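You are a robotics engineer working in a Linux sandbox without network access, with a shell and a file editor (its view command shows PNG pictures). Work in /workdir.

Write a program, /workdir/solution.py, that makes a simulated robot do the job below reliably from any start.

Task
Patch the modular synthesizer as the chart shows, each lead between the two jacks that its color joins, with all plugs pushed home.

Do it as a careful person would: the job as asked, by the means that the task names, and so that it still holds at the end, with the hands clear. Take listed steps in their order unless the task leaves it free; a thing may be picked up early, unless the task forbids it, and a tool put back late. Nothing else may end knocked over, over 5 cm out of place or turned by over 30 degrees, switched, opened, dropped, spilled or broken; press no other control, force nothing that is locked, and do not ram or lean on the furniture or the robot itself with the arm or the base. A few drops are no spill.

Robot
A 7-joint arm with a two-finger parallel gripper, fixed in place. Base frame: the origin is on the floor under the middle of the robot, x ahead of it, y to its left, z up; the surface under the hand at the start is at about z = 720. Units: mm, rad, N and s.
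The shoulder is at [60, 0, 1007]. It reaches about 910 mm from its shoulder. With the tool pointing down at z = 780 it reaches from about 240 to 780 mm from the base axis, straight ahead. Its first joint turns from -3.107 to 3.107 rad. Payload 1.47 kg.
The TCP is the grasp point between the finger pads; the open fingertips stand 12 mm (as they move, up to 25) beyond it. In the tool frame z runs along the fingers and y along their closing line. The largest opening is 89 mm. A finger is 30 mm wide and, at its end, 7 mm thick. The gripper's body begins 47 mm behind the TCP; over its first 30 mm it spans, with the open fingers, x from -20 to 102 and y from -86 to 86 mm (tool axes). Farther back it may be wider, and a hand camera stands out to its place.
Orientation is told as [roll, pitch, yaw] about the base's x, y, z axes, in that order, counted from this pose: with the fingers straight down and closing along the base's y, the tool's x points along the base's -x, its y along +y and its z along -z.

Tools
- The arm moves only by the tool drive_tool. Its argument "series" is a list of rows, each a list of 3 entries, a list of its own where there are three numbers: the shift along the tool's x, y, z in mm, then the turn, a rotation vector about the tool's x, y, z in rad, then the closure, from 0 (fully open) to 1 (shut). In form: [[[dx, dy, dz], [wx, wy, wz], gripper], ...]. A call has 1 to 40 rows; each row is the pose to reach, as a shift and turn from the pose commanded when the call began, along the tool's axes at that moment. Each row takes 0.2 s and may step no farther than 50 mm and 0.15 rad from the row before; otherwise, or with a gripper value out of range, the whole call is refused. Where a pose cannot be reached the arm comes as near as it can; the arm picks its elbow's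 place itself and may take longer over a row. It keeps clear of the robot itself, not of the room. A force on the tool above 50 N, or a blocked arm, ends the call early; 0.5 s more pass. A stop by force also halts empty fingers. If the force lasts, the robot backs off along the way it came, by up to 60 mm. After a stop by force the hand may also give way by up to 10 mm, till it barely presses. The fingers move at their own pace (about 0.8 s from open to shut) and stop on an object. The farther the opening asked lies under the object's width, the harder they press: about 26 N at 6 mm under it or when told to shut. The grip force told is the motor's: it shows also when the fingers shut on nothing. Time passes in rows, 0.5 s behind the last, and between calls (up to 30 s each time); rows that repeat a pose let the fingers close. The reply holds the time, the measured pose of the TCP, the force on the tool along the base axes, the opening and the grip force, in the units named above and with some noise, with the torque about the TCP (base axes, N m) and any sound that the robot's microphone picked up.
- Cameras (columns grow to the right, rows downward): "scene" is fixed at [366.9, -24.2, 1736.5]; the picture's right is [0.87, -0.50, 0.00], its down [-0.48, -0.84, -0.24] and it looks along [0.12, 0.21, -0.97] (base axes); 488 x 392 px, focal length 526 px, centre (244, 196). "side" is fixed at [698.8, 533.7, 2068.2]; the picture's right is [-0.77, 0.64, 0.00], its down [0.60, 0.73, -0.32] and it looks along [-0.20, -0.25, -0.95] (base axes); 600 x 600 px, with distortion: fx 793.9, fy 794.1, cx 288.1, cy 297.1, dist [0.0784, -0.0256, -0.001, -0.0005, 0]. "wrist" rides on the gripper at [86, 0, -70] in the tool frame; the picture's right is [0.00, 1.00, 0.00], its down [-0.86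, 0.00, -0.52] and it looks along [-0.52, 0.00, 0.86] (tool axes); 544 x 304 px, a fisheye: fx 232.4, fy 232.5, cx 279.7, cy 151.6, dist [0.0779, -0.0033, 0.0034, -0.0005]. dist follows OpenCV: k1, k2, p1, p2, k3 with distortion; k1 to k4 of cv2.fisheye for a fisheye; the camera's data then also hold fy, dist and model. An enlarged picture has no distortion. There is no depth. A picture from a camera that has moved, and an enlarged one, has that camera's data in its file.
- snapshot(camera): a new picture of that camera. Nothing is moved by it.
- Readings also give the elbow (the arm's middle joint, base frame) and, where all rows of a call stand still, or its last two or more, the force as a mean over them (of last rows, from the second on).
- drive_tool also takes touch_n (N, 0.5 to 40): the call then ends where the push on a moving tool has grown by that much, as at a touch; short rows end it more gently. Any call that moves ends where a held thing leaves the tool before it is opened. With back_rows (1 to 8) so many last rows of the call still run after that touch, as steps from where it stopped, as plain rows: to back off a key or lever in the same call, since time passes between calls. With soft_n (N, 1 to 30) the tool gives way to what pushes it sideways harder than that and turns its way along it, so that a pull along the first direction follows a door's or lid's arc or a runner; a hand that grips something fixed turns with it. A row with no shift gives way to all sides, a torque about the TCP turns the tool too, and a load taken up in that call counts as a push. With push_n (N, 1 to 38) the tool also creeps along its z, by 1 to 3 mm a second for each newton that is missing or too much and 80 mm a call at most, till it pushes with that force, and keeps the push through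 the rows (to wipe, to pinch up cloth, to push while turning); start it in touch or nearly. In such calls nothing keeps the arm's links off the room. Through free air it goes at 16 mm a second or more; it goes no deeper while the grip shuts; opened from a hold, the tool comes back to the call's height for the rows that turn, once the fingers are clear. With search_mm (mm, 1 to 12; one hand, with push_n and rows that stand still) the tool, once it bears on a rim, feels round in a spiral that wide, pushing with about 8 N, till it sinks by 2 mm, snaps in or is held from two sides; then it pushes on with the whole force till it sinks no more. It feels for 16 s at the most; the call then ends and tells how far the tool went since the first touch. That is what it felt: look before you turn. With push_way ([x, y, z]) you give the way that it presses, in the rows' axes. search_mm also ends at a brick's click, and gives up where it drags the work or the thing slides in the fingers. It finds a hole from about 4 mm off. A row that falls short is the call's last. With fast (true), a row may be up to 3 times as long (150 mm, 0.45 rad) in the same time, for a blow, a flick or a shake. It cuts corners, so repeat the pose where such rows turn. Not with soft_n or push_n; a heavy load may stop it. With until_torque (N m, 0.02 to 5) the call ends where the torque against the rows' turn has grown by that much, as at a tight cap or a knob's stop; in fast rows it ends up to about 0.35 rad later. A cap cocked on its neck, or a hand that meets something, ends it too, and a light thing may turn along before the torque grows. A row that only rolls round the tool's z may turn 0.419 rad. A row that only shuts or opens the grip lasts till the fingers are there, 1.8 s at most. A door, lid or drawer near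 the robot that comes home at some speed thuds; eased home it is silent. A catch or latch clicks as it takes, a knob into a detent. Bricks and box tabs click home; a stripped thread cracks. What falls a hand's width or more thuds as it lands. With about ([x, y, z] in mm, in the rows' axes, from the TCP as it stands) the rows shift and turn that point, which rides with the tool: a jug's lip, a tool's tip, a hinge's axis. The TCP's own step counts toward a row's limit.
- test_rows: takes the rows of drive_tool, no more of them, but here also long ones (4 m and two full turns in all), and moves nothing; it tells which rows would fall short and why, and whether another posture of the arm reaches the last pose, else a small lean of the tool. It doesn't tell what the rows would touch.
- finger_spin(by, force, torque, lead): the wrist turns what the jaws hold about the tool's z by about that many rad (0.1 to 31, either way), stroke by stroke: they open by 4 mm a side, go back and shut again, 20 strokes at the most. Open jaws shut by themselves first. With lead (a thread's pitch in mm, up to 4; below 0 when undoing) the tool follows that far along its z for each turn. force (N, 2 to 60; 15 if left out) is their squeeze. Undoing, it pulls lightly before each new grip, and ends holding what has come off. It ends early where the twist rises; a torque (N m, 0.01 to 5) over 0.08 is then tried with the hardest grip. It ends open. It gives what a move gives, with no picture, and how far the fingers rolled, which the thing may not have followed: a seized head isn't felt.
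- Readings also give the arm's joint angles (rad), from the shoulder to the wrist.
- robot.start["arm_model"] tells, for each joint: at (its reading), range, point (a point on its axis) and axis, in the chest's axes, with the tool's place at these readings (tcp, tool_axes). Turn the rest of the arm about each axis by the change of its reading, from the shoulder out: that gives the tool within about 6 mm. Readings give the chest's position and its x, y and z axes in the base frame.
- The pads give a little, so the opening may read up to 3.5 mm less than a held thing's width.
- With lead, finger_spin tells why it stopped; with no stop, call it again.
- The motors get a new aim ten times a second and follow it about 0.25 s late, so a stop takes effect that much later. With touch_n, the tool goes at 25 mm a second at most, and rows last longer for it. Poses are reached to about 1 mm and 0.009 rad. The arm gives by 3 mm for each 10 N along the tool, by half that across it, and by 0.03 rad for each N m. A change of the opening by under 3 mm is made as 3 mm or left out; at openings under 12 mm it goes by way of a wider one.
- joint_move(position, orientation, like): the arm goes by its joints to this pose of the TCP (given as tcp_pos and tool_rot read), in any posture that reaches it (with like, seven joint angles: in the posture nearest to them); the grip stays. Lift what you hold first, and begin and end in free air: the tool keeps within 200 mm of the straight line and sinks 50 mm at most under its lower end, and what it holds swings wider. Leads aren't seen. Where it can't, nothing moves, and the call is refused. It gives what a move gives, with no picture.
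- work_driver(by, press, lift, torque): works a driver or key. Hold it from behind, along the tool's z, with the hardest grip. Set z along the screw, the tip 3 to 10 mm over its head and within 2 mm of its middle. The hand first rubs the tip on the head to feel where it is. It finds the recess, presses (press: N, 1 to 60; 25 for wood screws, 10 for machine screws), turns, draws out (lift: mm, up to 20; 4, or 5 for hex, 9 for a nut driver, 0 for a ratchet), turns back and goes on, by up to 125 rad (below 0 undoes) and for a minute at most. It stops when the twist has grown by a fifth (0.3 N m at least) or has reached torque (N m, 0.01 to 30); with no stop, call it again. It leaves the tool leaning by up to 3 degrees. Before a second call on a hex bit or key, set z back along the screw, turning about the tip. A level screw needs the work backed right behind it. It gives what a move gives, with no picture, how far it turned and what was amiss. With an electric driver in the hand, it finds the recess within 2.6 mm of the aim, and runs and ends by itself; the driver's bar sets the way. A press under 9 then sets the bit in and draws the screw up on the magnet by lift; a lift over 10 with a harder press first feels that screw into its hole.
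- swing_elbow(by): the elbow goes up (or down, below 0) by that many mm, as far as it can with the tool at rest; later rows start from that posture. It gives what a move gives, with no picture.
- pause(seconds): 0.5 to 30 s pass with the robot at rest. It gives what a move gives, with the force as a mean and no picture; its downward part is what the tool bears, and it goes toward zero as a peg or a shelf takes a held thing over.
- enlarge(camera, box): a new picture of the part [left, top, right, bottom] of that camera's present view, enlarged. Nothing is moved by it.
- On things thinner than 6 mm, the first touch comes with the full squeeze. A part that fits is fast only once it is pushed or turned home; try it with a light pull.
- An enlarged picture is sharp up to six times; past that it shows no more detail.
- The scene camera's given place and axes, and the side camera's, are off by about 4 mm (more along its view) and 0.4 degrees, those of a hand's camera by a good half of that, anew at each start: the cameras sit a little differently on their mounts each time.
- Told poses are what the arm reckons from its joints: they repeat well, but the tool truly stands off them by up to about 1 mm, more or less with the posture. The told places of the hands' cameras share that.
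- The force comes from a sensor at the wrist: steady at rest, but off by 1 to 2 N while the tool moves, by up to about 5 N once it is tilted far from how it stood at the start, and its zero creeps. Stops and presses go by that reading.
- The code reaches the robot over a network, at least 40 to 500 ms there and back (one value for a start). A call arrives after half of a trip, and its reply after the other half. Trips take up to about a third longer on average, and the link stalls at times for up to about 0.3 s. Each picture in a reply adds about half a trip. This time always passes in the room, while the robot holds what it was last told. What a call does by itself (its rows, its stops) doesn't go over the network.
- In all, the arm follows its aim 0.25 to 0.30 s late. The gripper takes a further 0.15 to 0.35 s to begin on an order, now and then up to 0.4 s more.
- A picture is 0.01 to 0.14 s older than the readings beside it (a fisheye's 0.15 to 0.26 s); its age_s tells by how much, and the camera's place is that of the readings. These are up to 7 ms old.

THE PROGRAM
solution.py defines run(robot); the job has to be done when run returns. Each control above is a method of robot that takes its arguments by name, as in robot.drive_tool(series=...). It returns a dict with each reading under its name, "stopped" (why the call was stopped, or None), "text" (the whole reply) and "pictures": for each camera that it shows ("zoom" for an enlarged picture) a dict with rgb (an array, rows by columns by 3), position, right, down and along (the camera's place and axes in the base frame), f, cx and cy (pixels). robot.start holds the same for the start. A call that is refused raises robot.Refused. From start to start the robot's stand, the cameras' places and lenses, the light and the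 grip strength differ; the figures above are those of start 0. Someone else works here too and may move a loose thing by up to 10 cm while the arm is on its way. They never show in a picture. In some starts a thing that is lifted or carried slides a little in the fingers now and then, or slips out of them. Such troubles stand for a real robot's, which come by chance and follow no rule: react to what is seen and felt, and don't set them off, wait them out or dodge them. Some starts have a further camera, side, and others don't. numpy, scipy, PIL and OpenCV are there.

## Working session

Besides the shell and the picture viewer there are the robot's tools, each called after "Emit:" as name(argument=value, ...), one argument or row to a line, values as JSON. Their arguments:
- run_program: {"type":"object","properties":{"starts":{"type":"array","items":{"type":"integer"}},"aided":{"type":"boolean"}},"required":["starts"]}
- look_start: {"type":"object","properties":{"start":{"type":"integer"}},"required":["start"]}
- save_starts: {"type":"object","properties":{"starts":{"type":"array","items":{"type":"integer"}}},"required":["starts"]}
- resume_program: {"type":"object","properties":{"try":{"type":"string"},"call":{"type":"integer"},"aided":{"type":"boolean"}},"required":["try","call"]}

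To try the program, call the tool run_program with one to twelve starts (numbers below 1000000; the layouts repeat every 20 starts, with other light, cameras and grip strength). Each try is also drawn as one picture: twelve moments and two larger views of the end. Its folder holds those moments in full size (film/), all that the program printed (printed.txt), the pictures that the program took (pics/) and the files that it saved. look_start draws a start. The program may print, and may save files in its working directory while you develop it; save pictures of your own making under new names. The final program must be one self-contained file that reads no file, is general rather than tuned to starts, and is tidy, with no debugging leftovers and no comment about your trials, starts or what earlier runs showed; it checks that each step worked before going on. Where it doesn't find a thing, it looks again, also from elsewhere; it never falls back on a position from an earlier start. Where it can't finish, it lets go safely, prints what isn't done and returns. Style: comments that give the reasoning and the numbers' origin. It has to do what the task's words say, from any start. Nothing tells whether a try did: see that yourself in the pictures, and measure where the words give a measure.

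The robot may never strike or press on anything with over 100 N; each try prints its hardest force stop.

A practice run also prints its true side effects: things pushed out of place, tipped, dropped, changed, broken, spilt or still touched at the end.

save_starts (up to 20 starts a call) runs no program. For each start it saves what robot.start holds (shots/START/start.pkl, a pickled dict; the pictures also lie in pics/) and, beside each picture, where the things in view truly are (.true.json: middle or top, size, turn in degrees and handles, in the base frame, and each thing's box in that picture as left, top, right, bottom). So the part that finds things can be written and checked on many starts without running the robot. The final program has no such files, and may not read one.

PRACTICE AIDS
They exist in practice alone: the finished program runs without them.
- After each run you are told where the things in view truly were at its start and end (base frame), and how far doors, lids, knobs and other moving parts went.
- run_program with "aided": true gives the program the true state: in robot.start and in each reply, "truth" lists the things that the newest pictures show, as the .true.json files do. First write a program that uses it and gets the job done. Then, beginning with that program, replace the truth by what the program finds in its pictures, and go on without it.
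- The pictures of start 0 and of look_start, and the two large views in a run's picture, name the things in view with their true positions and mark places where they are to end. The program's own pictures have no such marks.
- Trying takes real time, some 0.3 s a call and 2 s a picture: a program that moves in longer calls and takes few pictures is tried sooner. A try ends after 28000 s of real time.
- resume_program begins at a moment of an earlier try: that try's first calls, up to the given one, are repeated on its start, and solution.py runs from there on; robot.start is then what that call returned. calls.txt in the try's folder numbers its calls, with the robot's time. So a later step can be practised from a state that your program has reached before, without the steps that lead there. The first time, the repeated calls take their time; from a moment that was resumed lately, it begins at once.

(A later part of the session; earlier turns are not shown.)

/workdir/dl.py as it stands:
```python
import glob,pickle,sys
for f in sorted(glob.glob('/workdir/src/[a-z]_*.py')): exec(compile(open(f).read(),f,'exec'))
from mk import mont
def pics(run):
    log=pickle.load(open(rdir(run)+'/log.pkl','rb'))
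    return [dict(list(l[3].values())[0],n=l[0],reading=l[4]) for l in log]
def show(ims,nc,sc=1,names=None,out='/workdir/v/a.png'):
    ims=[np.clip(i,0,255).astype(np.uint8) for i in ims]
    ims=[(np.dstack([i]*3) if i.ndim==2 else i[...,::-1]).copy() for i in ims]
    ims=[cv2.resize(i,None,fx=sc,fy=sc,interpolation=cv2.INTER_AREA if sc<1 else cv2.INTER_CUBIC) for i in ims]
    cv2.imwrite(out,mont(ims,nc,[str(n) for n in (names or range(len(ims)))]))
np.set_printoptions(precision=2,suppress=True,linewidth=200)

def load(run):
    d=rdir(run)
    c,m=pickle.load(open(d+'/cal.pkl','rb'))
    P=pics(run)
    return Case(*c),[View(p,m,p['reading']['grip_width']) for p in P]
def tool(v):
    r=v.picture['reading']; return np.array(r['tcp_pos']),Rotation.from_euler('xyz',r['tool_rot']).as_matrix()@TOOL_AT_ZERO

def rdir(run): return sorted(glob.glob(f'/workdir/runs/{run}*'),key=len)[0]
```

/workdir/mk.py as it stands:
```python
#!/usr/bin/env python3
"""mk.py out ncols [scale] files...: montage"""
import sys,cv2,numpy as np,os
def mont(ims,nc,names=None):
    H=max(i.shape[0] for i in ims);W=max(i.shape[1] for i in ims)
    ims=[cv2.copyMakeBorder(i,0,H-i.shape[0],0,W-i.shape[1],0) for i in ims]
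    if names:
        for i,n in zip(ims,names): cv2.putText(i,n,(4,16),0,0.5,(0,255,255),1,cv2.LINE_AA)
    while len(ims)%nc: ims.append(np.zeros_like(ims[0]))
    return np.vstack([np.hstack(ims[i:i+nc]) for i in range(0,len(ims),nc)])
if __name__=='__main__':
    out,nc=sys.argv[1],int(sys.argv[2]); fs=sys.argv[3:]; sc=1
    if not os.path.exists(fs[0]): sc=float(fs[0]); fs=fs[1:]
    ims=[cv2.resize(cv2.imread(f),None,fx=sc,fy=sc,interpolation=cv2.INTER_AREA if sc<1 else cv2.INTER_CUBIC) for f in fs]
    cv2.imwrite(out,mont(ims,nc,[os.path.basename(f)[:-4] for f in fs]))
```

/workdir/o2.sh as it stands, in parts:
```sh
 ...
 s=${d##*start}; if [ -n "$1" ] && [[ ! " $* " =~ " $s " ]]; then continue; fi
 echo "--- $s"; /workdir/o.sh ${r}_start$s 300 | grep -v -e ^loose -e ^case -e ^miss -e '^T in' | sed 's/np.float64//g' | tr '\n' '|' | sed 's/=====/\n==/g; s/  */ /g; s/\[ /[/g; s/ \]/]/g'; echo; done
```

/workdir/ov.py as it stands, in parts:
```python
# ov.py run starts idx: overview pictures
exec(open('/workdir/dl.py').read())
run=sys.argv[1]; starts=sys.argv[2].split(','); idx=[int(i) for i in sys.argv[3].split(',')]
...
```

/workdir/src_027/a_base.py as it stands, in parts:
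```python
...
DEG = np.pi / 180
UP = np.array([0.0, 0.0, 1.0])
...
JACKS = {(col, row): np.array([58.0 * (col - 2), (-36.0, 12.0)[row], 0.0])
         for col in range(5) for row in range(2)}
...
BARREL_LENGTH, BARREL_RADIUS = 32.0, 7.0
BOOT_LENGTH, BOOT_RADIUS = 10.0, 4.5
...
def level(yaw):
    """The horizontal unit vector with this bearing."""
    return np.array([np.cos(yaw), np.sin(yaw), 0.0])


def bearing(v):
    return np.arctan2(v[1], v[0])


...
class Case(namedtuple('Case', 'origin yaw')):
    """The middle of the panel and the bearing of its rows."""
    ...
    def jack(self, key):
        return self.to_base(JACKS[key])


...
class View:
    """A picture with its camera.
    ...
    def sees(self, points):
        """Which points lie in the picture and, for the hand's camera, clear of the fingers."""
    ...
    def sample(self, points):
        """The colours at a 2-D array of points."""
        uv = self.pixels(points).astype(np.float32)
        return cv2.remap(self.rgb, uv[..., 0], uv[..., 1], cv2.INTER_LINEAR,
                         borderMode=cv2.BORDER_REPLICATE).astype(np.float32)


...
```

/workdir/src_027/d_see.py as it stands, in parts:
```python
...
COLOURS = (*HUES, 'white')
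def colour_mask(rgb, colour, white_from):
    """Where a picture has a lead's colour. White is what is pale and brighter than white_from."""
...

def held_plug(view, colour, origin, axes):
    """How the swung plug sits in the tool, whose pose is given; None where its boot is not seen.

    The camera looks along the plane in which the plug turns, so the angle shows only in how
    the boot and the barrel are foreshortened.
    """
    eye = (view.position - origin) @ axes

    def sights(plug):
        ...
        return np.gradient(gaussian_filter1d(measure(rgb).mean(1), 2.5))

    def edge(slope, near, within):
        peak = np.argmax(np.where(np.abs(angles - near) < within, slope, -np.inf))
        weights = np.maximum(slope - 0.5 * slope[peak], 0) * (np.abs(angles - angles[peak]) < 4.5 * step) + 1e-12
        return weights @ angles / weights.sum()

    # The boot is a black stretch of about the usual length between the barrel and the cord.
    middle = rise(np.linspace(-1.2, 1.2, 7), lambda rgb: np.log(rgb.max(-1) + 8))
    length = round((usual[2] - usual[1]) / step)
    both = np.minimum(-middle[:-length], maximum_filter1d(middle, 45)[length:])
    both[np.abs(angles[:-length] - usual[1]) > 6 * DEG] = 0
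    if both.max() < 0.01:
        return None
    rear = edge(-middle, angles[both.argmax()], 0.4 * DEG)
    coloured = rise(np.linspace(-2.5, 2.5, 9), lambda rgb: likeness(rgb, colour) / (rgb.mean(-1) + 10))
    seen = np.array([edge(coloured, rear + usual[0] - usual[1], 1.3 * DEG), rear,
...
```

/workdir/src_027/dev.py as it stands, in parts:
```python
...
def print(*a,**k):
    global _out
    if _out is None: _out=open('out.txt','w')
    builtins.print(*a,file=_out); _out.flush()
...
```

View /workdir/v/a.png

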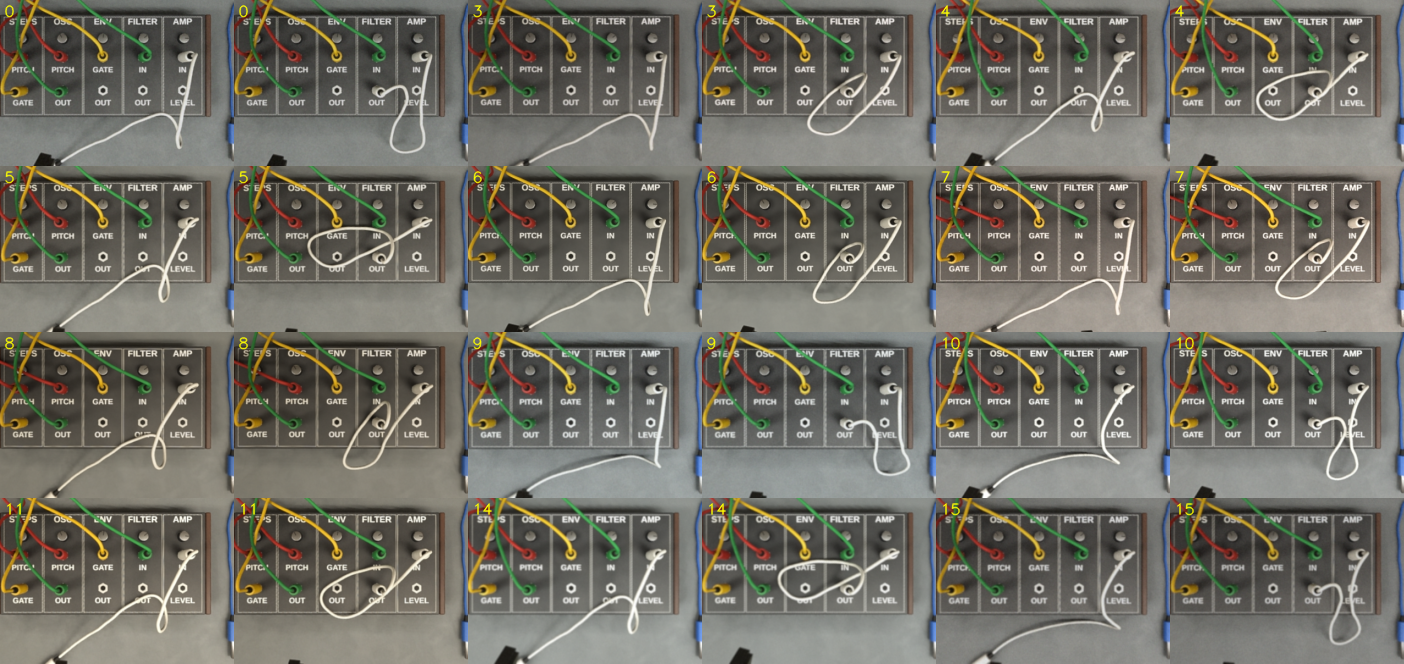

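```bash
cd /workdir && cat > /tmp/ds.py <<'E'
exec(open('/workdir/dl.py').read())
H=[];I=[]
for s in (0,3,4,5,6,7,8,9,10,11,14,15):
    c,V=load(f'027_start{s}')
    n=0
    for k,v in enumerate(V):
        r=v.picture['reading']; l=r['label']; 
        if l.startswith('hover'):
            col=l.split()[1]; p,ax=tool(v)
            t=min([t for t in r['truth'] if col in t['name'] and 'plug' in t['name']],key=lambda t:np.linalg.norm(np.array(t['centre'])-p))
            yaw=bearing(ax[:,1])+90*DEG; lean=np.arctan2(-ax[:,2]@level(yaw),-ax[2,2])/DEG
            pic={a:b for a,b in v.picture.items() if a!='reading'}
            H.append((s,col,pic,pickle.load(open(rdir(f'027_start{s}')+'/cal.pkl','rb'))[1],p,ax,lean,t['tilt']))
        if l=='inspect' and n<6:
            n+=1
            pic={a:b for a,b in v.picture.items() if a!='reading'}
            I.append((s,pic,pickle.load(open(rdir(f'027_start{s}')+'/cal.pkl','rb')),[t for t in r['truth'] if 'plug' in t['name']]))
pickle.dump((H,I),open('/workdir/ds27.pkl','wb'))
E
python3 /tmp/ds.py; cat > t7.py <<'E'
exec(open('/workdir/dl.py').read())
H,I=pickle.load(open('/workdir/ds27.pkl','rb'))
src=open('/workdir/src/d_see.py').read()
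def test(old,new):
    g=dict(globals()); assert old in src; exec(src.replace(old,new),g)
    E={c:[] for c in COLOURS}; none=0
    for s,col,pic,m,p,ax,lean,tilt in H:
        h=g['held_plug'](View(pic,m,14),col,p,ax)
        if h is None: none+=1; continue
        a=h.angle/DEG; E[col].append(min((a-lean-tilt,a-lean+tilt),key=abs))
    print(new[-60:],none,{c:(round(np.mean(e),1),round(np.std(e),1)) for c,e in E.items()})
o="np.log(rgb.max(-1) + 8)"
for n in (o,"np.log(rgb.max(-1) + 30)","np.sqrt(rgb.max(-1)) / 3.5","rgb.max(-1) / 45"): test(o,n)
E
python3 t7.py | sed 's/np.float64//g'
```

```text
np.log(rgb.max(-1) + 8) 0 {'red': ((0.1), (0.8)), 'yellow': ((0.1), (0.6)), 'green': ((-0.2), (0.9)), 'blue': ((-0.7), (0.8)), 'white': ((0.7), (0.8))}
np.log(rgb.max(-1) + 30) 0 {'red': ((-0.2), (0.9)), 'yellow': ((-0.3), (0.5)), 'green': ((-0.3), (1.0)), 'blue': ((-1.4), (2.1)), 'white': ((0.4), (0.8))}
np.sqrt(rgb.max(-1)) / 3.5 0 {'red': ((-0.2), (0.8)), 'yellow': ((-0.2), (0.5)), 'green': ((-0.3), (0.9)), 'blue': ((-0.7), (0.8)), 'white': ((0.5), (0.8))}
rgb.max(-1) / 45 0 {'red': ((-0.5), (1.0)), 'yellow': ((-0.6), (0.7)), 'green': ((-0.5), (1.1)), 'blue': ((-1.8), (2.1)), 'white': ((-0.1), (0.8))}
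```

```bash
cd /workdir && cat > t8.py <<'E'
exec(open('/workdir/dl.py').read())
H,I=pickle.load(open('/workdir/ds27.pkl','rb'))
def sh2(view, colour, jack):
    near = level(bearing(view.position - jack))
    heights = np.arange(-6, 72, 0.5)
    points = (jack + BOOT_RADIUS * near + heights[:, None, None] * UP
              + np.outer(np.linspace(-2.0, 2.0, 7), np.cross(UP, near)))
    if not view.sees(points).all():
        return None
    rgb = view.sample(points)
    bright = np.median(rgb.max(2),1)
    coloured = colour_mask(rgb, colour, 0.55 * np.percentile(bright, 75)).mean(1)
    best,bs=None,0.0
    for low in np.arange(-5, 30, 0.5):
        top = low + BARREL_LENGTH
        barrel=(heights > low+4) & (heights <= top); end=(heights > top-3) & (heights <= top); boot=(heights > top) & (heights <= top+3)
        boot2=(heights > top+1.5) & (heights <= top+6)
        if coloured[barrel].mean()>0.7 and coloured[end].mean()>0.6 and bright[boot2].mean()<0.55*np.median(bright[barrel]):
            s=bright[end].mean()-bright[boot].mean()
            if s>bs: best,bs=low,s
    return best
for f in (standing_height,sh2):
  E={c:[] for c in COLOURS}; N={0:0,1:0,2:0}; tot=0;big=[]
  for i,(s,pic,(c,m),T) in enumerate(I):
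    v=View(pic,m,25); c=Case(*c)
    for t in T:
        ce=np.array(t['centre'])
        key=min(JACKS,key=lambda k:np.linalg.norm(c.jack(k)[:2]-ce[:2]))
        if np.linalg.norm(c.jack(key)[:2]-ce[:2])>4: continue
        col=t['name'].split()[0]; h=f(v,col,c.jack(key)); tot+=1
        if h is None: N[i%3]+=1
        else:
            E[col].append(h-(ce[2]-786))
            if abs(E[col][-1])>4.5: big.append((s,i%3,key,float(E[col][-1])))
  print(tot,N,{c:(round(np.median(e),1),round(np.std(e),1)) for c,e in E.items()}); print(len(big),big[:12])
E
python3 t8.py | sed 's/np.float64//g'
```

```text
444 {0: 37, 1: 11, 2: 50} {'red': ((3.5), (1.6)), 'yellow': ((4.0), (3.1)), 'green': ((2.5), (1.8)), 'blue': ((2.5), (2.5)), 'white': ((1.0), (3.8))}
41 [(0, 2, (4, 0), 6.5), (3, 1, (1, 1), 7.0), (3, 1, (2, 1), 8.5), (3, 1, (0, 0), 6.0), (3, 1, (1, 0), 7.0), (3, 1, (3, 1), 5.0), (3, 1, (2, 0), 15.0), (3, 1, (3, 0), 5.0), (3, 2, (0, 0), 7.5), (4, 1, (0, 0), 5.0), (5, 2, (0, 0), 6.0), (6, 0, (0, 1), 7.5)]
444 {0: 38, 1: 10, 2: 37} {'red': ((0.0), (0.7)), 'yellow': ((0.0), (0.7)), 'green': ((0.0), (0.8)), 'blue': ((0.0), (1.0)), 'white': ((0.5), (2.5))}
2 [(5, 2, (4, 1), 20.0), (15, 1, (4, 1), 5.0)]
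```

```bash
cd /workdir && ls && wc -l src/*.py && cat src/a_base.py src/b_hand.py
```

```text
__pycache__
b.sh
dl.py
ds27.pkl
e1.py
e2.py
hd.py
held.pkl
kin.py
last.sh
lib0.py
m1.py
m2.py
m3.py
mk.py
mont.py
o.sh
o2.sh
ov.py
pics
pr.sh
reach.py
runs
shots
solution.py
src
src_020
src_024
src_025
src_026
src_027
start0
t1.py
t2.py
t3.py
t4.py
t5.py
t6.py
t7.py
t8.py
tr.py
v
  200 src/a_base.py
  153 src/b_hand.py
  131 src/c_case.py
  291 src/d_see.py
   62 src/dev.py
   84 src/e_plan.py
  524 src/f_job.py
 1445 total
"""Patch a modular synthesizer as its chart shows."""
import itertools
from collections import namedtuple

import cv2
import numpy as np
from scipy.ndimage import gaussian_filter1d, map_coordinates, maximum_filter1d
from scipy.optimize import least_squares, minimize
from scipy.spatial.transform import Rotation

# Lengths are in mm, angles in rad, forces in N.
DEG = np.pi / 180
UP = np.array([0.0, 0.0, 1.0])

# The robot, from its description.
TABLE_Z = 720.0
SHOULDER = np.array([60.0, 0.0, 1007.0])
WRIST_REACH = 670.0                  # from the shoulder, with the elbow still a little bent
TOOL_AT_ZERO = np.diag([-1.0, 1.0, -1.0])
MAX_OPENING = 89.0
FINGERTIP = 25.0                     # beyond the TCP when the jaws are nearly shut
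FINGER_HALF_WIDTH = 15.0
CAMERA_IN_TOOL = np.array([86.0, 0.0, -70.0])

# The synthesizer and its board, as measured. Case axes: x along the rows, y to the back.
PANEL_HEIGHT = 60.0                  # over the table
MAT_DEPTH = 50.0                     # the mat lies this far under the panel
CASE_HALF = np.array([158.0, 75.0])
JACKS = {(col, row): np.array([58.0 * (col - 2), (-36.0, 12.0)[row], 0.0])
         for col in range(5) for row in range(2)}
NUT_RADIUS = 7.0                     # mean radius of the white hexagon round a jack
HOLE_RADIUS = 3.6

# A plug: steel pin, coloured barrel, black boot, then the cord.
PIN_LENGTH, PIN_RADIUS = 30.0, 3.2
BARREL_LENGTH, BARREL_RADIUS = 32.0, 7.0
BOOT_LENGTH, BOOT_RADIUS = 10.0, 4.5
CORD_LENGTH = 395.0


class Trouble(Exception):
    """A step did not work; the text says which."""


class Stopped(Trouble):
    """A move through free air ended early."""


# ---------------------------------------------------------------- geometry

def unit(v):
    v = np.asarray(v, float)
    return v / np.linalg.norm(v, axis=-1, keepdims=True)


def wrap(angle):
    return (angle + np.pi) % (2 * np.pi) - np.pi


def level(yaw):
    """The horizontal unit vector with this bearing."""
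    return np.array([np.cos(yaw), np.sin(yaw), 0.0])


def bearing(v):
    return np.arctan2(v[1], v[0])


def turn(vector):
    return Rotation.from_rotvec(vector).as_matrix()


class Pose(namedtuple('Pose', 'p yaw lean')):
    """A tool pose whose jaws close along a horizontal line, as all of this job's do.

    yaw is the bearing of the camera's side of the hand; lean tips the wrist to that side.
    """

    @property
    def axes(self):
        side = level(self.yaw)
        x = np.cos(self.lean) * side - np.sin(self.lean) * UP
        z = -np.sin(self.lean) * side - np.cos(self.lean) * UP
        return np.column_stack([x, np.cross(z, x), z])

    @classmethod
    def putting(cls, tool_point, place, yaw, lean):
        """The pose that puts a point of the tool at a place."""
        return cls(place - cls(None, yaw, lean).axes @ tool_point, yaw, lean)

    def moved(self, shift):
        return self._replace(p=self.p + shift)

    def at_height(self, z):
        return self._replace(p=np.array([self.p[0], self.p[1], z]))


class Case(namedtuple('Case', 'origin yaw')):
    """The middle of the panel and the bearing of its rows."""

    @property
    def axes(self):
        return turn(self.yaw * UP)

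    def to_base(self, local):
        return self.origin + np.asarray(local, float) @ self.axes.T

    def to_local(self, points):
        return (points - self.origin) @ self.axes

    def jack(self, key):
        return self.to_base(JACKS[key])


# ---------------------------------------------------------------- cameras

class View:
    """A picture with its camera.

    For the hand's camera, mount corrects the told pose (shift, then turn, in the camera's
    axes) and opening is that of the jaws, which stand in its picture.
    """

    def __init__(self, picture, mount=np.zeros(6), opening=None):
        self.picture, self.opening = picture, opening
        self.rgb = np.asarray(picture['rgb'])
        told = np.column_stack([picture['right'], picture['down'], picture['along']])
        told = Rotation.from_matrix(told).as_matrix()
        self.position = np.asarray(picture['position'], float) + told @ mount[:3]
        self.axes = told @ turn(mount[3:])
        self.focal = np.array([picture['f'], picture.get('fy', picture['f'])])
        self.centre = np.array([picture['cx'], picture['cy']])

    def remounted(self, mount):
        return View(self.picture, mount, self.opening)

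    def pixels(self, points):
        q = (points - self.position) @ self.axes
        xy = q[..., :2] / np.maximum(q[..., 2:], 1e-3)
        r2 = np.sum(xy ** 2, axis=-1, keepdims=True) + 1e-12
        k = self.picture.get('dist')
        if self.picture.get('model') == 'fisheye':
            angle = np.arctan(np.sqrt(r2))
            xy = xy * angle * np.polyval([*k[3::-1], 1.0], angle ** 2) / np.sqrt(r2)
        elif k is not None:          # the tangential terms stay under a pixel
            xy = xy * np.polyval([k[1], k[0], 1.0], np.minimum(r2, 1.0))
        return xy * self.focal + self.centre

    def rays(self, pixels):
        """Directions of pixels of an enlarged picture, which has no distortion."""
        xy = (np.asarray(pixels, float) - self.centre) / self.focal
        return unit(xy @ self.axes[:, :2].T + self.axes[:, 2])

    def sees(self, points):
        """Which points lie in the picture and, for the hand's camera, clear of the fingers."""
        q = (points - self.position) @ self.axes
        uv = self.pixels(points)
        seen = (q[..., 2] > 1) & np.all((uv >= 0) & (uv <= np.array(self.rgb.shape[1::-1]) - 1), -1)
        if self.opening is not None:
            # The fingers begin 5 degrees under the camera's axis and reach to 140 mm from it.
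            across, down = q[..., 0] / np.linalg.norm(q, axis=-1), np.arctan2(q[..., 1], q[..., 2])
            seen &= (down < 3 * DEG) | ((np.abs(across) < self.opening / 2 / 140) & (down < 30 * DEG))
        return seen

    def sees_round(self, point, radius):
        return self.sees(point + radius * np.array([level(a) for a in np.arange(8) * 45 * DEG])).all()

    def sample(self, points):
        """The colours at a 2-D array of points."""
        uv = self.pixels(points).astype(np.float32)
        return cv2.remap(self.rgb, uv[..., 0], uv[..., 1], cv2.INTER_LINEAR,
                         borderMode=cv2.BORDER_REPLICATE).astype(np.float32)


class Sheet:
    """A grid of points on a plane, for looking at that plane to scale. Rows run along ey."""

    def __init__(self, centre, ex, ey, half, cell):
        self.centre, self.ex, self.ey, self.cell = centre, ex, ey, cell
        self.middle = np.round(np.asarray(half) / cell).astype(int)
        rows, cols = np.mgrid[:2 * self.middle[1] + 1, :2 * self.middle[0] + 1]
        self.points = self.place(np.dstack([cols, rows]))

    def place(self, cells):
        offset = (np.asarray(cells, float) - self.middle) * self.cell
        return self.centre + offset[..., :1] * self.ex + offset[..., 1:] * self.ey

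    def cells(self, points):
        offset = points - self.centre
        return np.stack([offset @ self.ex, offset @ self.ey], -1) / self.cell + self.middle

    def disc(self, diameter):
        size = 2 * int(diameter / self.cell / 2) + 1
        return cv2.getStructuringElement(cv2.MORPH_ELLIPSE, (size, size))


def level_sheet(centre, yaw, half, cell):
    return Sheet(centre, level(yaw), level(yaw + 90 * DEG), half, cell)


# ---------------------------------------------------------------- the hand

def viewing_pose(point, distance, yaw, lean):
    """The pose that has a point in the middle of the picture's half that the fingers leave free."""
    aim = np.array([-np.sin(15 * DEG), 0.0, np.cos(15 * DEG)])
    return Pose.putting(CAMERA_IN_TOOL + distance * aim, point, yaw, lean)


def to_wrist(pose):
    """From the shoulder to the wrist joints, which lie about 250 mm behind the TCP."""
    return pose.p - 250 * pose.axes[:, 2] - SHOULDER


def wrist_bearing(pose):
    """The bearing of the arm's plane."""
    return bearing(to_wrist(pose))


def in_reach(pose):
    """The pose, leaning towards the robot by as much as it takes to reach it."""
    towards = np.sign(level(pose.yaw) @ (SHOULDER - pose.p))
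    for extra in np.arange(0, 36, 5) * DEG:
        leaning = pose._replace(lean=pose.lean + towards * extra)
        if np.linalg.norm(to_wrist(leaning)) < WRIST_REACH:
            break
    return leaning


class Hand:
    """Moves the tool and takes pictures with its camera."""

    def __init__(self, robot):
        self.robot = robot
        self.heard = ''
        self.note(robot.start)
        self.closure = float(np.clip(1 - self.width / MAX_OPENING, 0, 1))
        self.mount = np.zeros(6)
        self.lens = robot.start['pictures']['wrist']
        told = View(self.lens)
        self.camera_place = (told.position - self.p) @ self.axes
        self.camera_axes = self.axes.T @ told.axes

    def note(self, reading):
        self.reading = reading
        self.p = np.array(reading['tcp_pos'], float)
        self.axes = Rotation.from_euler('xyz', reading['tool_rot']).as_matrix() @ TOOL_AT_ZERO
        self.force = np.array(reading.get('mean force', reading['wrist_force']), float)
        self.width = reading['grip_width']
        self.heard += str(reading.get('heard') or '')
        return reading.get('stopped')

    @property
    def pose(self):
        yaw = bearing(self.axes[:, 1]) + 90 * DEG
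        return Pose(self.p, yaw, np.arctan2(-self.axes[:, 2] @ level(yaw), -self.axes[2, 2]))

    @property
    def holds_barrel(self):
        return self.closure == 1 and abs(self.width - 2 * BARREL_RADIUS) < 1.5

    def path(self, stops, step, swing):
        """Poses from here through the stops, at most step and swing apart.

        The last joint cannot turn the camera across the side that faces the robot, so
        large turns go round the far side.
        """
        last = self.pose
        wound = -self.reading['joint angles'][6]
        wound += wrap(last.yaw - wrist_bearing(last) - wound)
        poses = []
        for stop in stops:
            by = wrap(stop.yaw - last.yaw)
            plane_by = wrap(wrist_bearing(stop) - wrist_bearing(last))
            if abs(by) > 25 * DEG:
                by = wrap(stop.yaw - wrist_bearing(stop)) - wound + plane_by
            wound += by - plane_by
            count = max(np.linalg.norm(stop.p - last.p) / step, np.hypot(by, stop.lean - last.lean) / swing, 1)
            count = int(np.ceil(count))
            poses += [Pose(last.p + (stop.p - last.p) * f, last.yaw + by * f, last.lean + (stop.lean - last.lean) * f)
                      for f in np.arange(1, count + 1) / count]
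            last = poses[-1]
        return poses

    def rows(self, poses):
        rows, before = [], np.zeros(3)
        for pose in poses:
            vector = Rotation.from_matrix(self.axes.T @ pose.axes).as_rotvec()
            if np.linalg.norm(vector - before) > np.pi:      # carry on past half a turn
                vector -= 2 * np.pi * unit(vector)
            rows.append([((pose.p - self.p) @ self.axes).tolist(), vector.tolist(), self.closure])
            before = vector
        return rows

    def can_reach(self, *stops):
        try:
            reply = self.robot.test_rows(series=self.rows(self.path(stops, 200, 0.6)))
        except self.robot.Refused:
            return False
        return not reply.get('would fall short')

    def move(self, *stops, step=40, **options):
        """Goes through the stops in free air and comes to rest."""
        poses = self.path(stops, step, 0.125)
        while poses:
            # Under half a turn a call, so that the rows' rotation vectors step evenly.
            count = min(len(poses), 38)
            while abs(poses[count - 1].yaw - poses[0].yaw) > 2.2:
                count -= 1
            rows, poses = self.rows(poses[:count]), poses[count:]
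            stopped = self.note(self.robot.drive_tool(series=rows + rows[-1:], **options))
            if stopped:
                raise Stopped(f'a move was stopped ({stopped})')
        if np.linalg.norm(self.p - stops[-1].p) > 12:
            raise Trouble('the arm fell short of its aim')

    def settle(self, pose, within):
        """Repeats a short move until it is there: the joints stick by up to a millimetre."""
        for _ in range(3):
            if np.linalg.norm(self.p - pose.p) < within:
                return
            self.move(pose)

    def shift(self, by, step=20, rest=1, **options):
        """A straight move from the commanded pose, which may press on something. Tells a stop."""
        count = int(np.clip(np.ceil(np.linalg.norm(by) / step), 1, 40 - rest))
        shares = [*(np.arange(1, count + 1) / count)] + [1.0] * rest
        rows = [[(share * by @ self.axes).tolist(), [0.0, 0.0, 0.0], self.closure] for share in shares]
        return self.note(self.robot.drive_tool(series=rows, **options))

    def press(self, force, seconds, **options):
        """Presses straight down and gives way sideways: a side load binds a pin in its jack."""
        return self.shift(np.zeros(3), rest=round(seconds / 0.2), push_n=force, soft_n=1,
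                          push_way=(-UP @ self.axes).tolist(), **options)

    def grip(self, opening):
        self.closure = 1 - opening / MAX_OPENING
        self.shift(np.zeros(3), rest=2)

    def snapshot(self):
        return View(self.robot.snapshot(camera='wrist')['pictures']['wrist'], self.mount, self.width)

    def zoom(self, point, radius):
        """An enlarged picture of what lies within radius of a point."""
        right, down, along = (self.axes @ self.camera_axes).T
        now = View({**self.lens, 'position': self.p + self.axes @ self.camera_place,
                    'right': right, 'down': down, 'along': along}, self.mount)
        size = np.array(now.rgb.shape[1::-1])
        half = np.clip(now.focal[0] * np.arctan2(radius, np.linalg.norm(point - now.position)), 30, size[1] / 2)
        middle = np.clip(now.pixels(point), half, size - half)
        box = [int(v) for v in np.r_[middle - half, middle + half]]
        return View(self.robot.enlarge(camera='wrist', box=box)['pictures']['zoom'], self.mount, self.width)
```

```bash
cd /workdir && cat src/c_case.py src/e_plan.py
```

```text
# ---------------------------------------------------------------- finding the case

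def ring_response(view, sheet):
    """How much each cell looks like the middle of a jack: a white ring on a dark ground."""
    reach = int(10.5 / sheet.cell)
    radius = sheet.cell * np.hypot(*np.mgrid[-reach:reach + 1, -reach:reach + 1])
    ring = np.clip(0.5 + np.minimum(radius - HOLE_RADIUS, NUT_RADIUS - radius) / sheet.cell, 0, 1)
    grey = view.sample(sheet.points).mean(2)
    ring = ring.astype(np.float32)
    fit = cv2.matchTemplate(grey, ring, cv2.TM_CCOEFF_NORMED)
    contrast = cv2.matchTemplate(grey, ring, cv2.TM_CCOEFF) / (ring.var() * ring.size)
    # A nut is over 100 grey levels brighter than the panel; faint rings are grain or carpet.
    response = np.pad(fit * np.clip(contrast / 40, 0, 1), reach)
    return response * view.sees(sheet.points)


def find_case(views, panel_z):
    """The case's rough place from distant views: where most rings fit the pattern of the jacks."""
    sheet = level_sheet(np.array([350.0, 0.0, panel_z]), 0.0, (600, 900), 1.5)
    pattern = np.array(list(JACKS.values()))
    best, best_score = None, 3.0     # six rings that fit half-way, at least
    for view in views:
        response = ring_response(view, sheet)
        nearby = cv2.dilate(response, sheet.disc(7))
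        rows, cols = np.nonzero((response == cv2.dilate(response, sheet.disc(20))) & (response > 0.35))
        strongest = np.argsort(-response[rows, cols])[:50]
        rings = sheet.points[rows[strongest], cols[strongest]]
        for a, b in itertools.permutations(rings, 2):
            apart = np.linalg.norm(b - a) / 58.0
            # The panel faces the robot, so its back is the far side.
            if round(apart) not in (2, 3, 4) or abs(apart - round(apart)) > 0.08 or np.cross(b - a, a)[2] < 0:
                continue
            axes = turn(bearing(b - a) * UP)
            origins = (a + b) / 2 - (pattern + [29.0 * round(apart), 0, 0]) @ axes.T
            cells = np.round(sheet.cells(origins[:, None] + pattern @ axes.T)).astype(int)
            cells = np.clip(cells, 0, 2 * sheet.middle)
            scores = nearby[cells[..., 1], cells[..., 0]].sum(1)
            if scores.max() > best_score:
                best, best_score = Case(origins[scores.argmax()], bearing(b - a)), scores.max()
    return best


def find_nut(view, near, slack):
    """The middle of the bare, whole nut within slack of a point on the panel, or None."""
    sheet = level_sheet(near, 0.0, (slack + 11, slack + 11), 0.2)
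    if not view.sees_round(near, 9):
        return None
    grey = cv2.GaussianBlur(view.sample(sheet.points).mean(2), (0, 0), 1.0)
    dark, bright = np.percentile(grey, [30, 97])
    for share in (0.5, 0.35, 0.65):  # a shadow may lie over the nut or over the print beside it
        mask = (grey > dark + share * (bright - dark)).astype(np.uint8)
        for outline in cv2.findContours(mask, cv2.RETR_LIST, cv2.CHAIN_APPROX_NONE)[0]:
            moments = cv2.moments(outline)
            if moments['m00'] < 100:
                continue
            middle = np.array([moments['m10'], moments['m01']]) / moments['m00']
            radii = np.linalg.norm(outline[:, 0] - middle, axis=1) * sheet.cell
            place = sheet.place(middle)
            if (NUT_RADIUS - 1.3 < radii.min() and radii.max() < NUT_RADIUS + 1.6
                    and np.linalg.norm(place - near) < slack and not mask[int(middle[1]), int(middle[0])]):
                return place
    return None


def sight_jacks(view, case, slack):
    """{jack: pixel} for the free jacks that a view shows."""
    places = {key: find_nut(view, case.jack(key), slack) for key in JACKS}
    return {key: view.pixels(place) for key, place in places.items() if place is not None}


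def calibrate(sightings, case):
    """The case's pose and the hand camera's mounting error that explain all sightings at once."""
    def errors(v):
        guess, out = Case(v[:3], v[3]), []
        for view, seen in sightings:
            view = view.remounted(v[4:])
            for key, pixel in seen.items():
                scale = np.linalg.norm(guess.jack(key) - view.position) / view.focal
                out.extend((view.pixels(guess.jack(key)) - pixel) * scale)
        # In mm on the panel; the mount is known to about 2.5 mm and 0.25 degrees.
        return np.r_[out, 0.3 * v[4:7] / 2.5, 0.3 * v[7:] / (0.25 * DEG)]

    fit = least_squares(errors, np.r_[case.origin, case.yaw, np.zeros(6)], loss='soft_l1', f_scale=0.5,
                        x_scale=[1, 1, 1, 0.01, 1, 1, 1, 0.01, 0.01, 0.01])
    return Case(fit.x[:3], fit.x[3]), fit.x[4:], np.sqrt(np.mean(fit.fun[:-6] ** 2))


def print_on(view, sheet):
    """How much brighter than its surroundings each cell of a sheet is: the panel's white print."""
    pale = np.log(view.sample(sheet.points).min(2) + 15)
    return np.minimum(cv2.morphologyEx(pale, cv2.MORPH_TOPHAT, sheet.disc(5)), 0.8)


class PanelMap:
    """The print of the bare panel. It finds the case again when plugs and cords cover the jacks."""

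    def __init__(self, views, case):
        sheet = level_sheet(case.origin, case.yaw, CASE_HALF - [10, 3], 0.5)
        layers = np.ma.array([print_on(view, sheet) for view in views],
                             mask=[~view.sees(sheet.points) for view in views])
        self.image = np.ma.median(layers, axis=0).filled(0).astype(np.float32)
        self.points = case.to_local(sheet.points[self.image > 0.4])

    def locate(self, view, case, reach, turns):
        """The case within reach and one of the turns of a pose, or None where too little fits."""
        coarse = cv2.resize(self.image, None, fx=1 / 3, fy=1 / 3, interpolation=cv2.INTER_AREA)
        found = []
        for by in turns:
            sheet = level_sheet(case.origin, case.yaw + by, CASE_HALF + reach, 1.5)
            fit = cv2.matchTemplate(print_on(view, sheet) * view.sees(sheet.points), coarse, cv2.TM_CCOEFF)
            _, score, _, corner = cv2.minMaxLoc(fit)
            found.append((score, by, sheet.place(corner + (np.array(coarse.shape[::-1]) - 1) / 2)))
        _, by, origin = max(found, key=lambda entry: entry[0])
        sheet = level_sheet(origin, case.yaw + by, CASE_HALF, 0.5)
        points = self.points[view.sees(Case(origin, case.yaw + by).to_base(self.points))]
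        if len(points) < 0.2 * len(self.points):
            return None
        image = cv2.GaussianBlur(print_on(view, sheet), (0, 0), 1.5)

        def moved(v):
            return Case(origin + [v[0], v[1], 0.0], case.yaw + by + v[2] / 100)

        def brightness(v):
            return map_coordinates(image, sheet.cells(moved(v).to_base(points)).T[::-1], order=1).mean()

        best = minimize(lambda v: -brightness(v), np.zeros(3), method='Nelder-Mead',
                        options={'initial_simplex': np.vstack([np.zeros(3), np.eye(3)]), 'xatol': 0.03}).x
        # A true fit is about twice as bright as one that is a letter's width off.
        return moved(best) if brightness(best) > 1.55 * brightness(best + [5, 5, 0]) else None


# ---------------------------------------------------------------- grasps and room

# A lying plug has to end upright, but the arm cannot reach it with a flat hand. So it is taken
# from above near its pin, and its boot is lowered on the case's edge: that swings it pin-down
# between the pads.
PICK_OPENING = 25.0                  # over 5 mm of play on each side of a barrel
PICK_AHEAD = 13.0                    # the fingers' middle, ahead of the barrel's
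FINGER_END = np.array([0.0, 0.0, FINGERTIP])
SWING_LEAN = -20 * DEG               # keeps the swung pin 10 mm over the mat
SWUNG_ANGLE = 25.5 * DEG             # from the tool's z: there the boot slips past the edge
SHOULDER_GRIP = np.array([-7.0, 0.0, 29.0])      # a barrel's top in the tool, 1.5 mm clear of the leaning fingers
CRUISE = 200.0                       # TCP over the panel, well over the cords' arches
CARRY = 135.0                        # with a plug: lower, so that its cord drags the other plug less


def slab(xs, half_width, z):
    """Points across the hand at one place along the tool's z."""
    return [(x, y, z) for x in np.linspace(*xs, 4) for y in np.linspace(-half_width, half_width, 2 + int(half_width / 9))]


def finger_outline(z):
    """How far a finger or its link stands outside the pad's face, as the hand's camera shows it."""
    return np.interp(z, [-45, -37, -25, -15, 7, 10], [44, 29, 17, 17, 12, 7])


# Fingers and links, the camera and the wrist, in tool axes, with the jaws at PICK_OPENING.
HAND_POINTS = np.vstack(
    [slab((-15, 15) if z > -15 else (-20, 20), PICK_OPENING / 2 + finger_outline(z), z) for z in np.arange(25, -80, -6)]
    + [slab((20, 102), 30, z) for z in (-58, -80, -100)]
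    + [slab((-46, 46), 46, z) for z in np.arange(-80, -261, -20)])


def grasp_of(plug):
    """The grasp from above, with the camera on the pin's side and the fingertips on the ground."""
    return Pose.putting(FINGER_END, plug.along(PICK_AHEAD) - BARREL_RADIUS * UP, bearing(plug.axis), 0.0)


def swing_pose(case, end, y):
    """The fingertips 8 mm over an end of the case, and 2.5 mm outside it."""
    return Pose.putting(FINGER_END + [-FINGER_HALF_WIDTH - 2.5, 0.0, 8.0], case.to_base([end * 157.0, y, -1.0]),
                        bearing(end * case.axes[:, 0]), SWING_LEAN)


def winding(pose):
    """About how far the last joint is turned from the middle of its range."""
    return wrap(pose.yaw - wrist_bearing(pose))


def cord_bend(poses, anchor):
    """How far the cord is wound round the hand after these poses, from a pick at the first.

    It leaves the jaws on the side away from the camera and has to get to the anchor.
    """
    exits = [winding(pose) + wrist_bearing(pose) + np.pi for pose in poses]
    bearings = np.unwrap([bearing(anchor - pose.p) for pose in poses])
    return wrap(exits[0] - bearings[0]) + (exits[-1] - exits[0]) - (bearings[-1] - bearings[0])


def orbit(start, end, anchor, side):
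    """Places from start to end that lead round an anchor, never opposite the given side of it."""
    first, last = (wrap(bearing(p - anchor) - bearing(side)) for p in (start, end))
    radii = [np.linalg.norm((p - anchor)[:2]) for p in (start, end)]
    count = int(abs(last - first) / (35 * DEG)) + 2
    return [anchor * [1, 1, 0] + np.interp(f, [0, 1], radii) * level(bearing(side) + first + f * (last - first))
            + np.interp(f, [0, 0.5], [start[2], end[2]]) * UP for f in np.arange(1, count + 1) / count]


def gap_to_plugs(case, pose, jacks, height):
    """The least distance from the hand to what stands this high in these jacks."""
    points = case.to_local(pose.p + HAND_POINTS @ pose.axes.T)
    points[:, 2] = np.maximum(points[:, 2] - height, 0)
    return min([np.linalg.norm(points - JACKS[key], axis=1).min() - BARREL_RADIUS for key in jacks], default=np.inf)


def gap_to_furniture(case, pose):
    """The least distance from the hand to the case, to its row of knobs or to the chart."""
    x, y, z = case.to_local(pose.p + HAND_POINTS @ pose.axes.T).T
    before_chart = (216 - y) * np.cos(30 * DEG) + (z - 68) * np.sin(30 * DEG)
    outside = ([np.abs(x) - CASE_HALF[0], np.abs(y) - CASE_HALF[1], z],
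               [np.abs(x) - 125, np.abs(y - 38) - 9, z - 10],
               [np.abs(x) - 220, before_chart, z - 205])
    return np.linalg.norm(np.maximum(outside, 0), axis=1).min()
```

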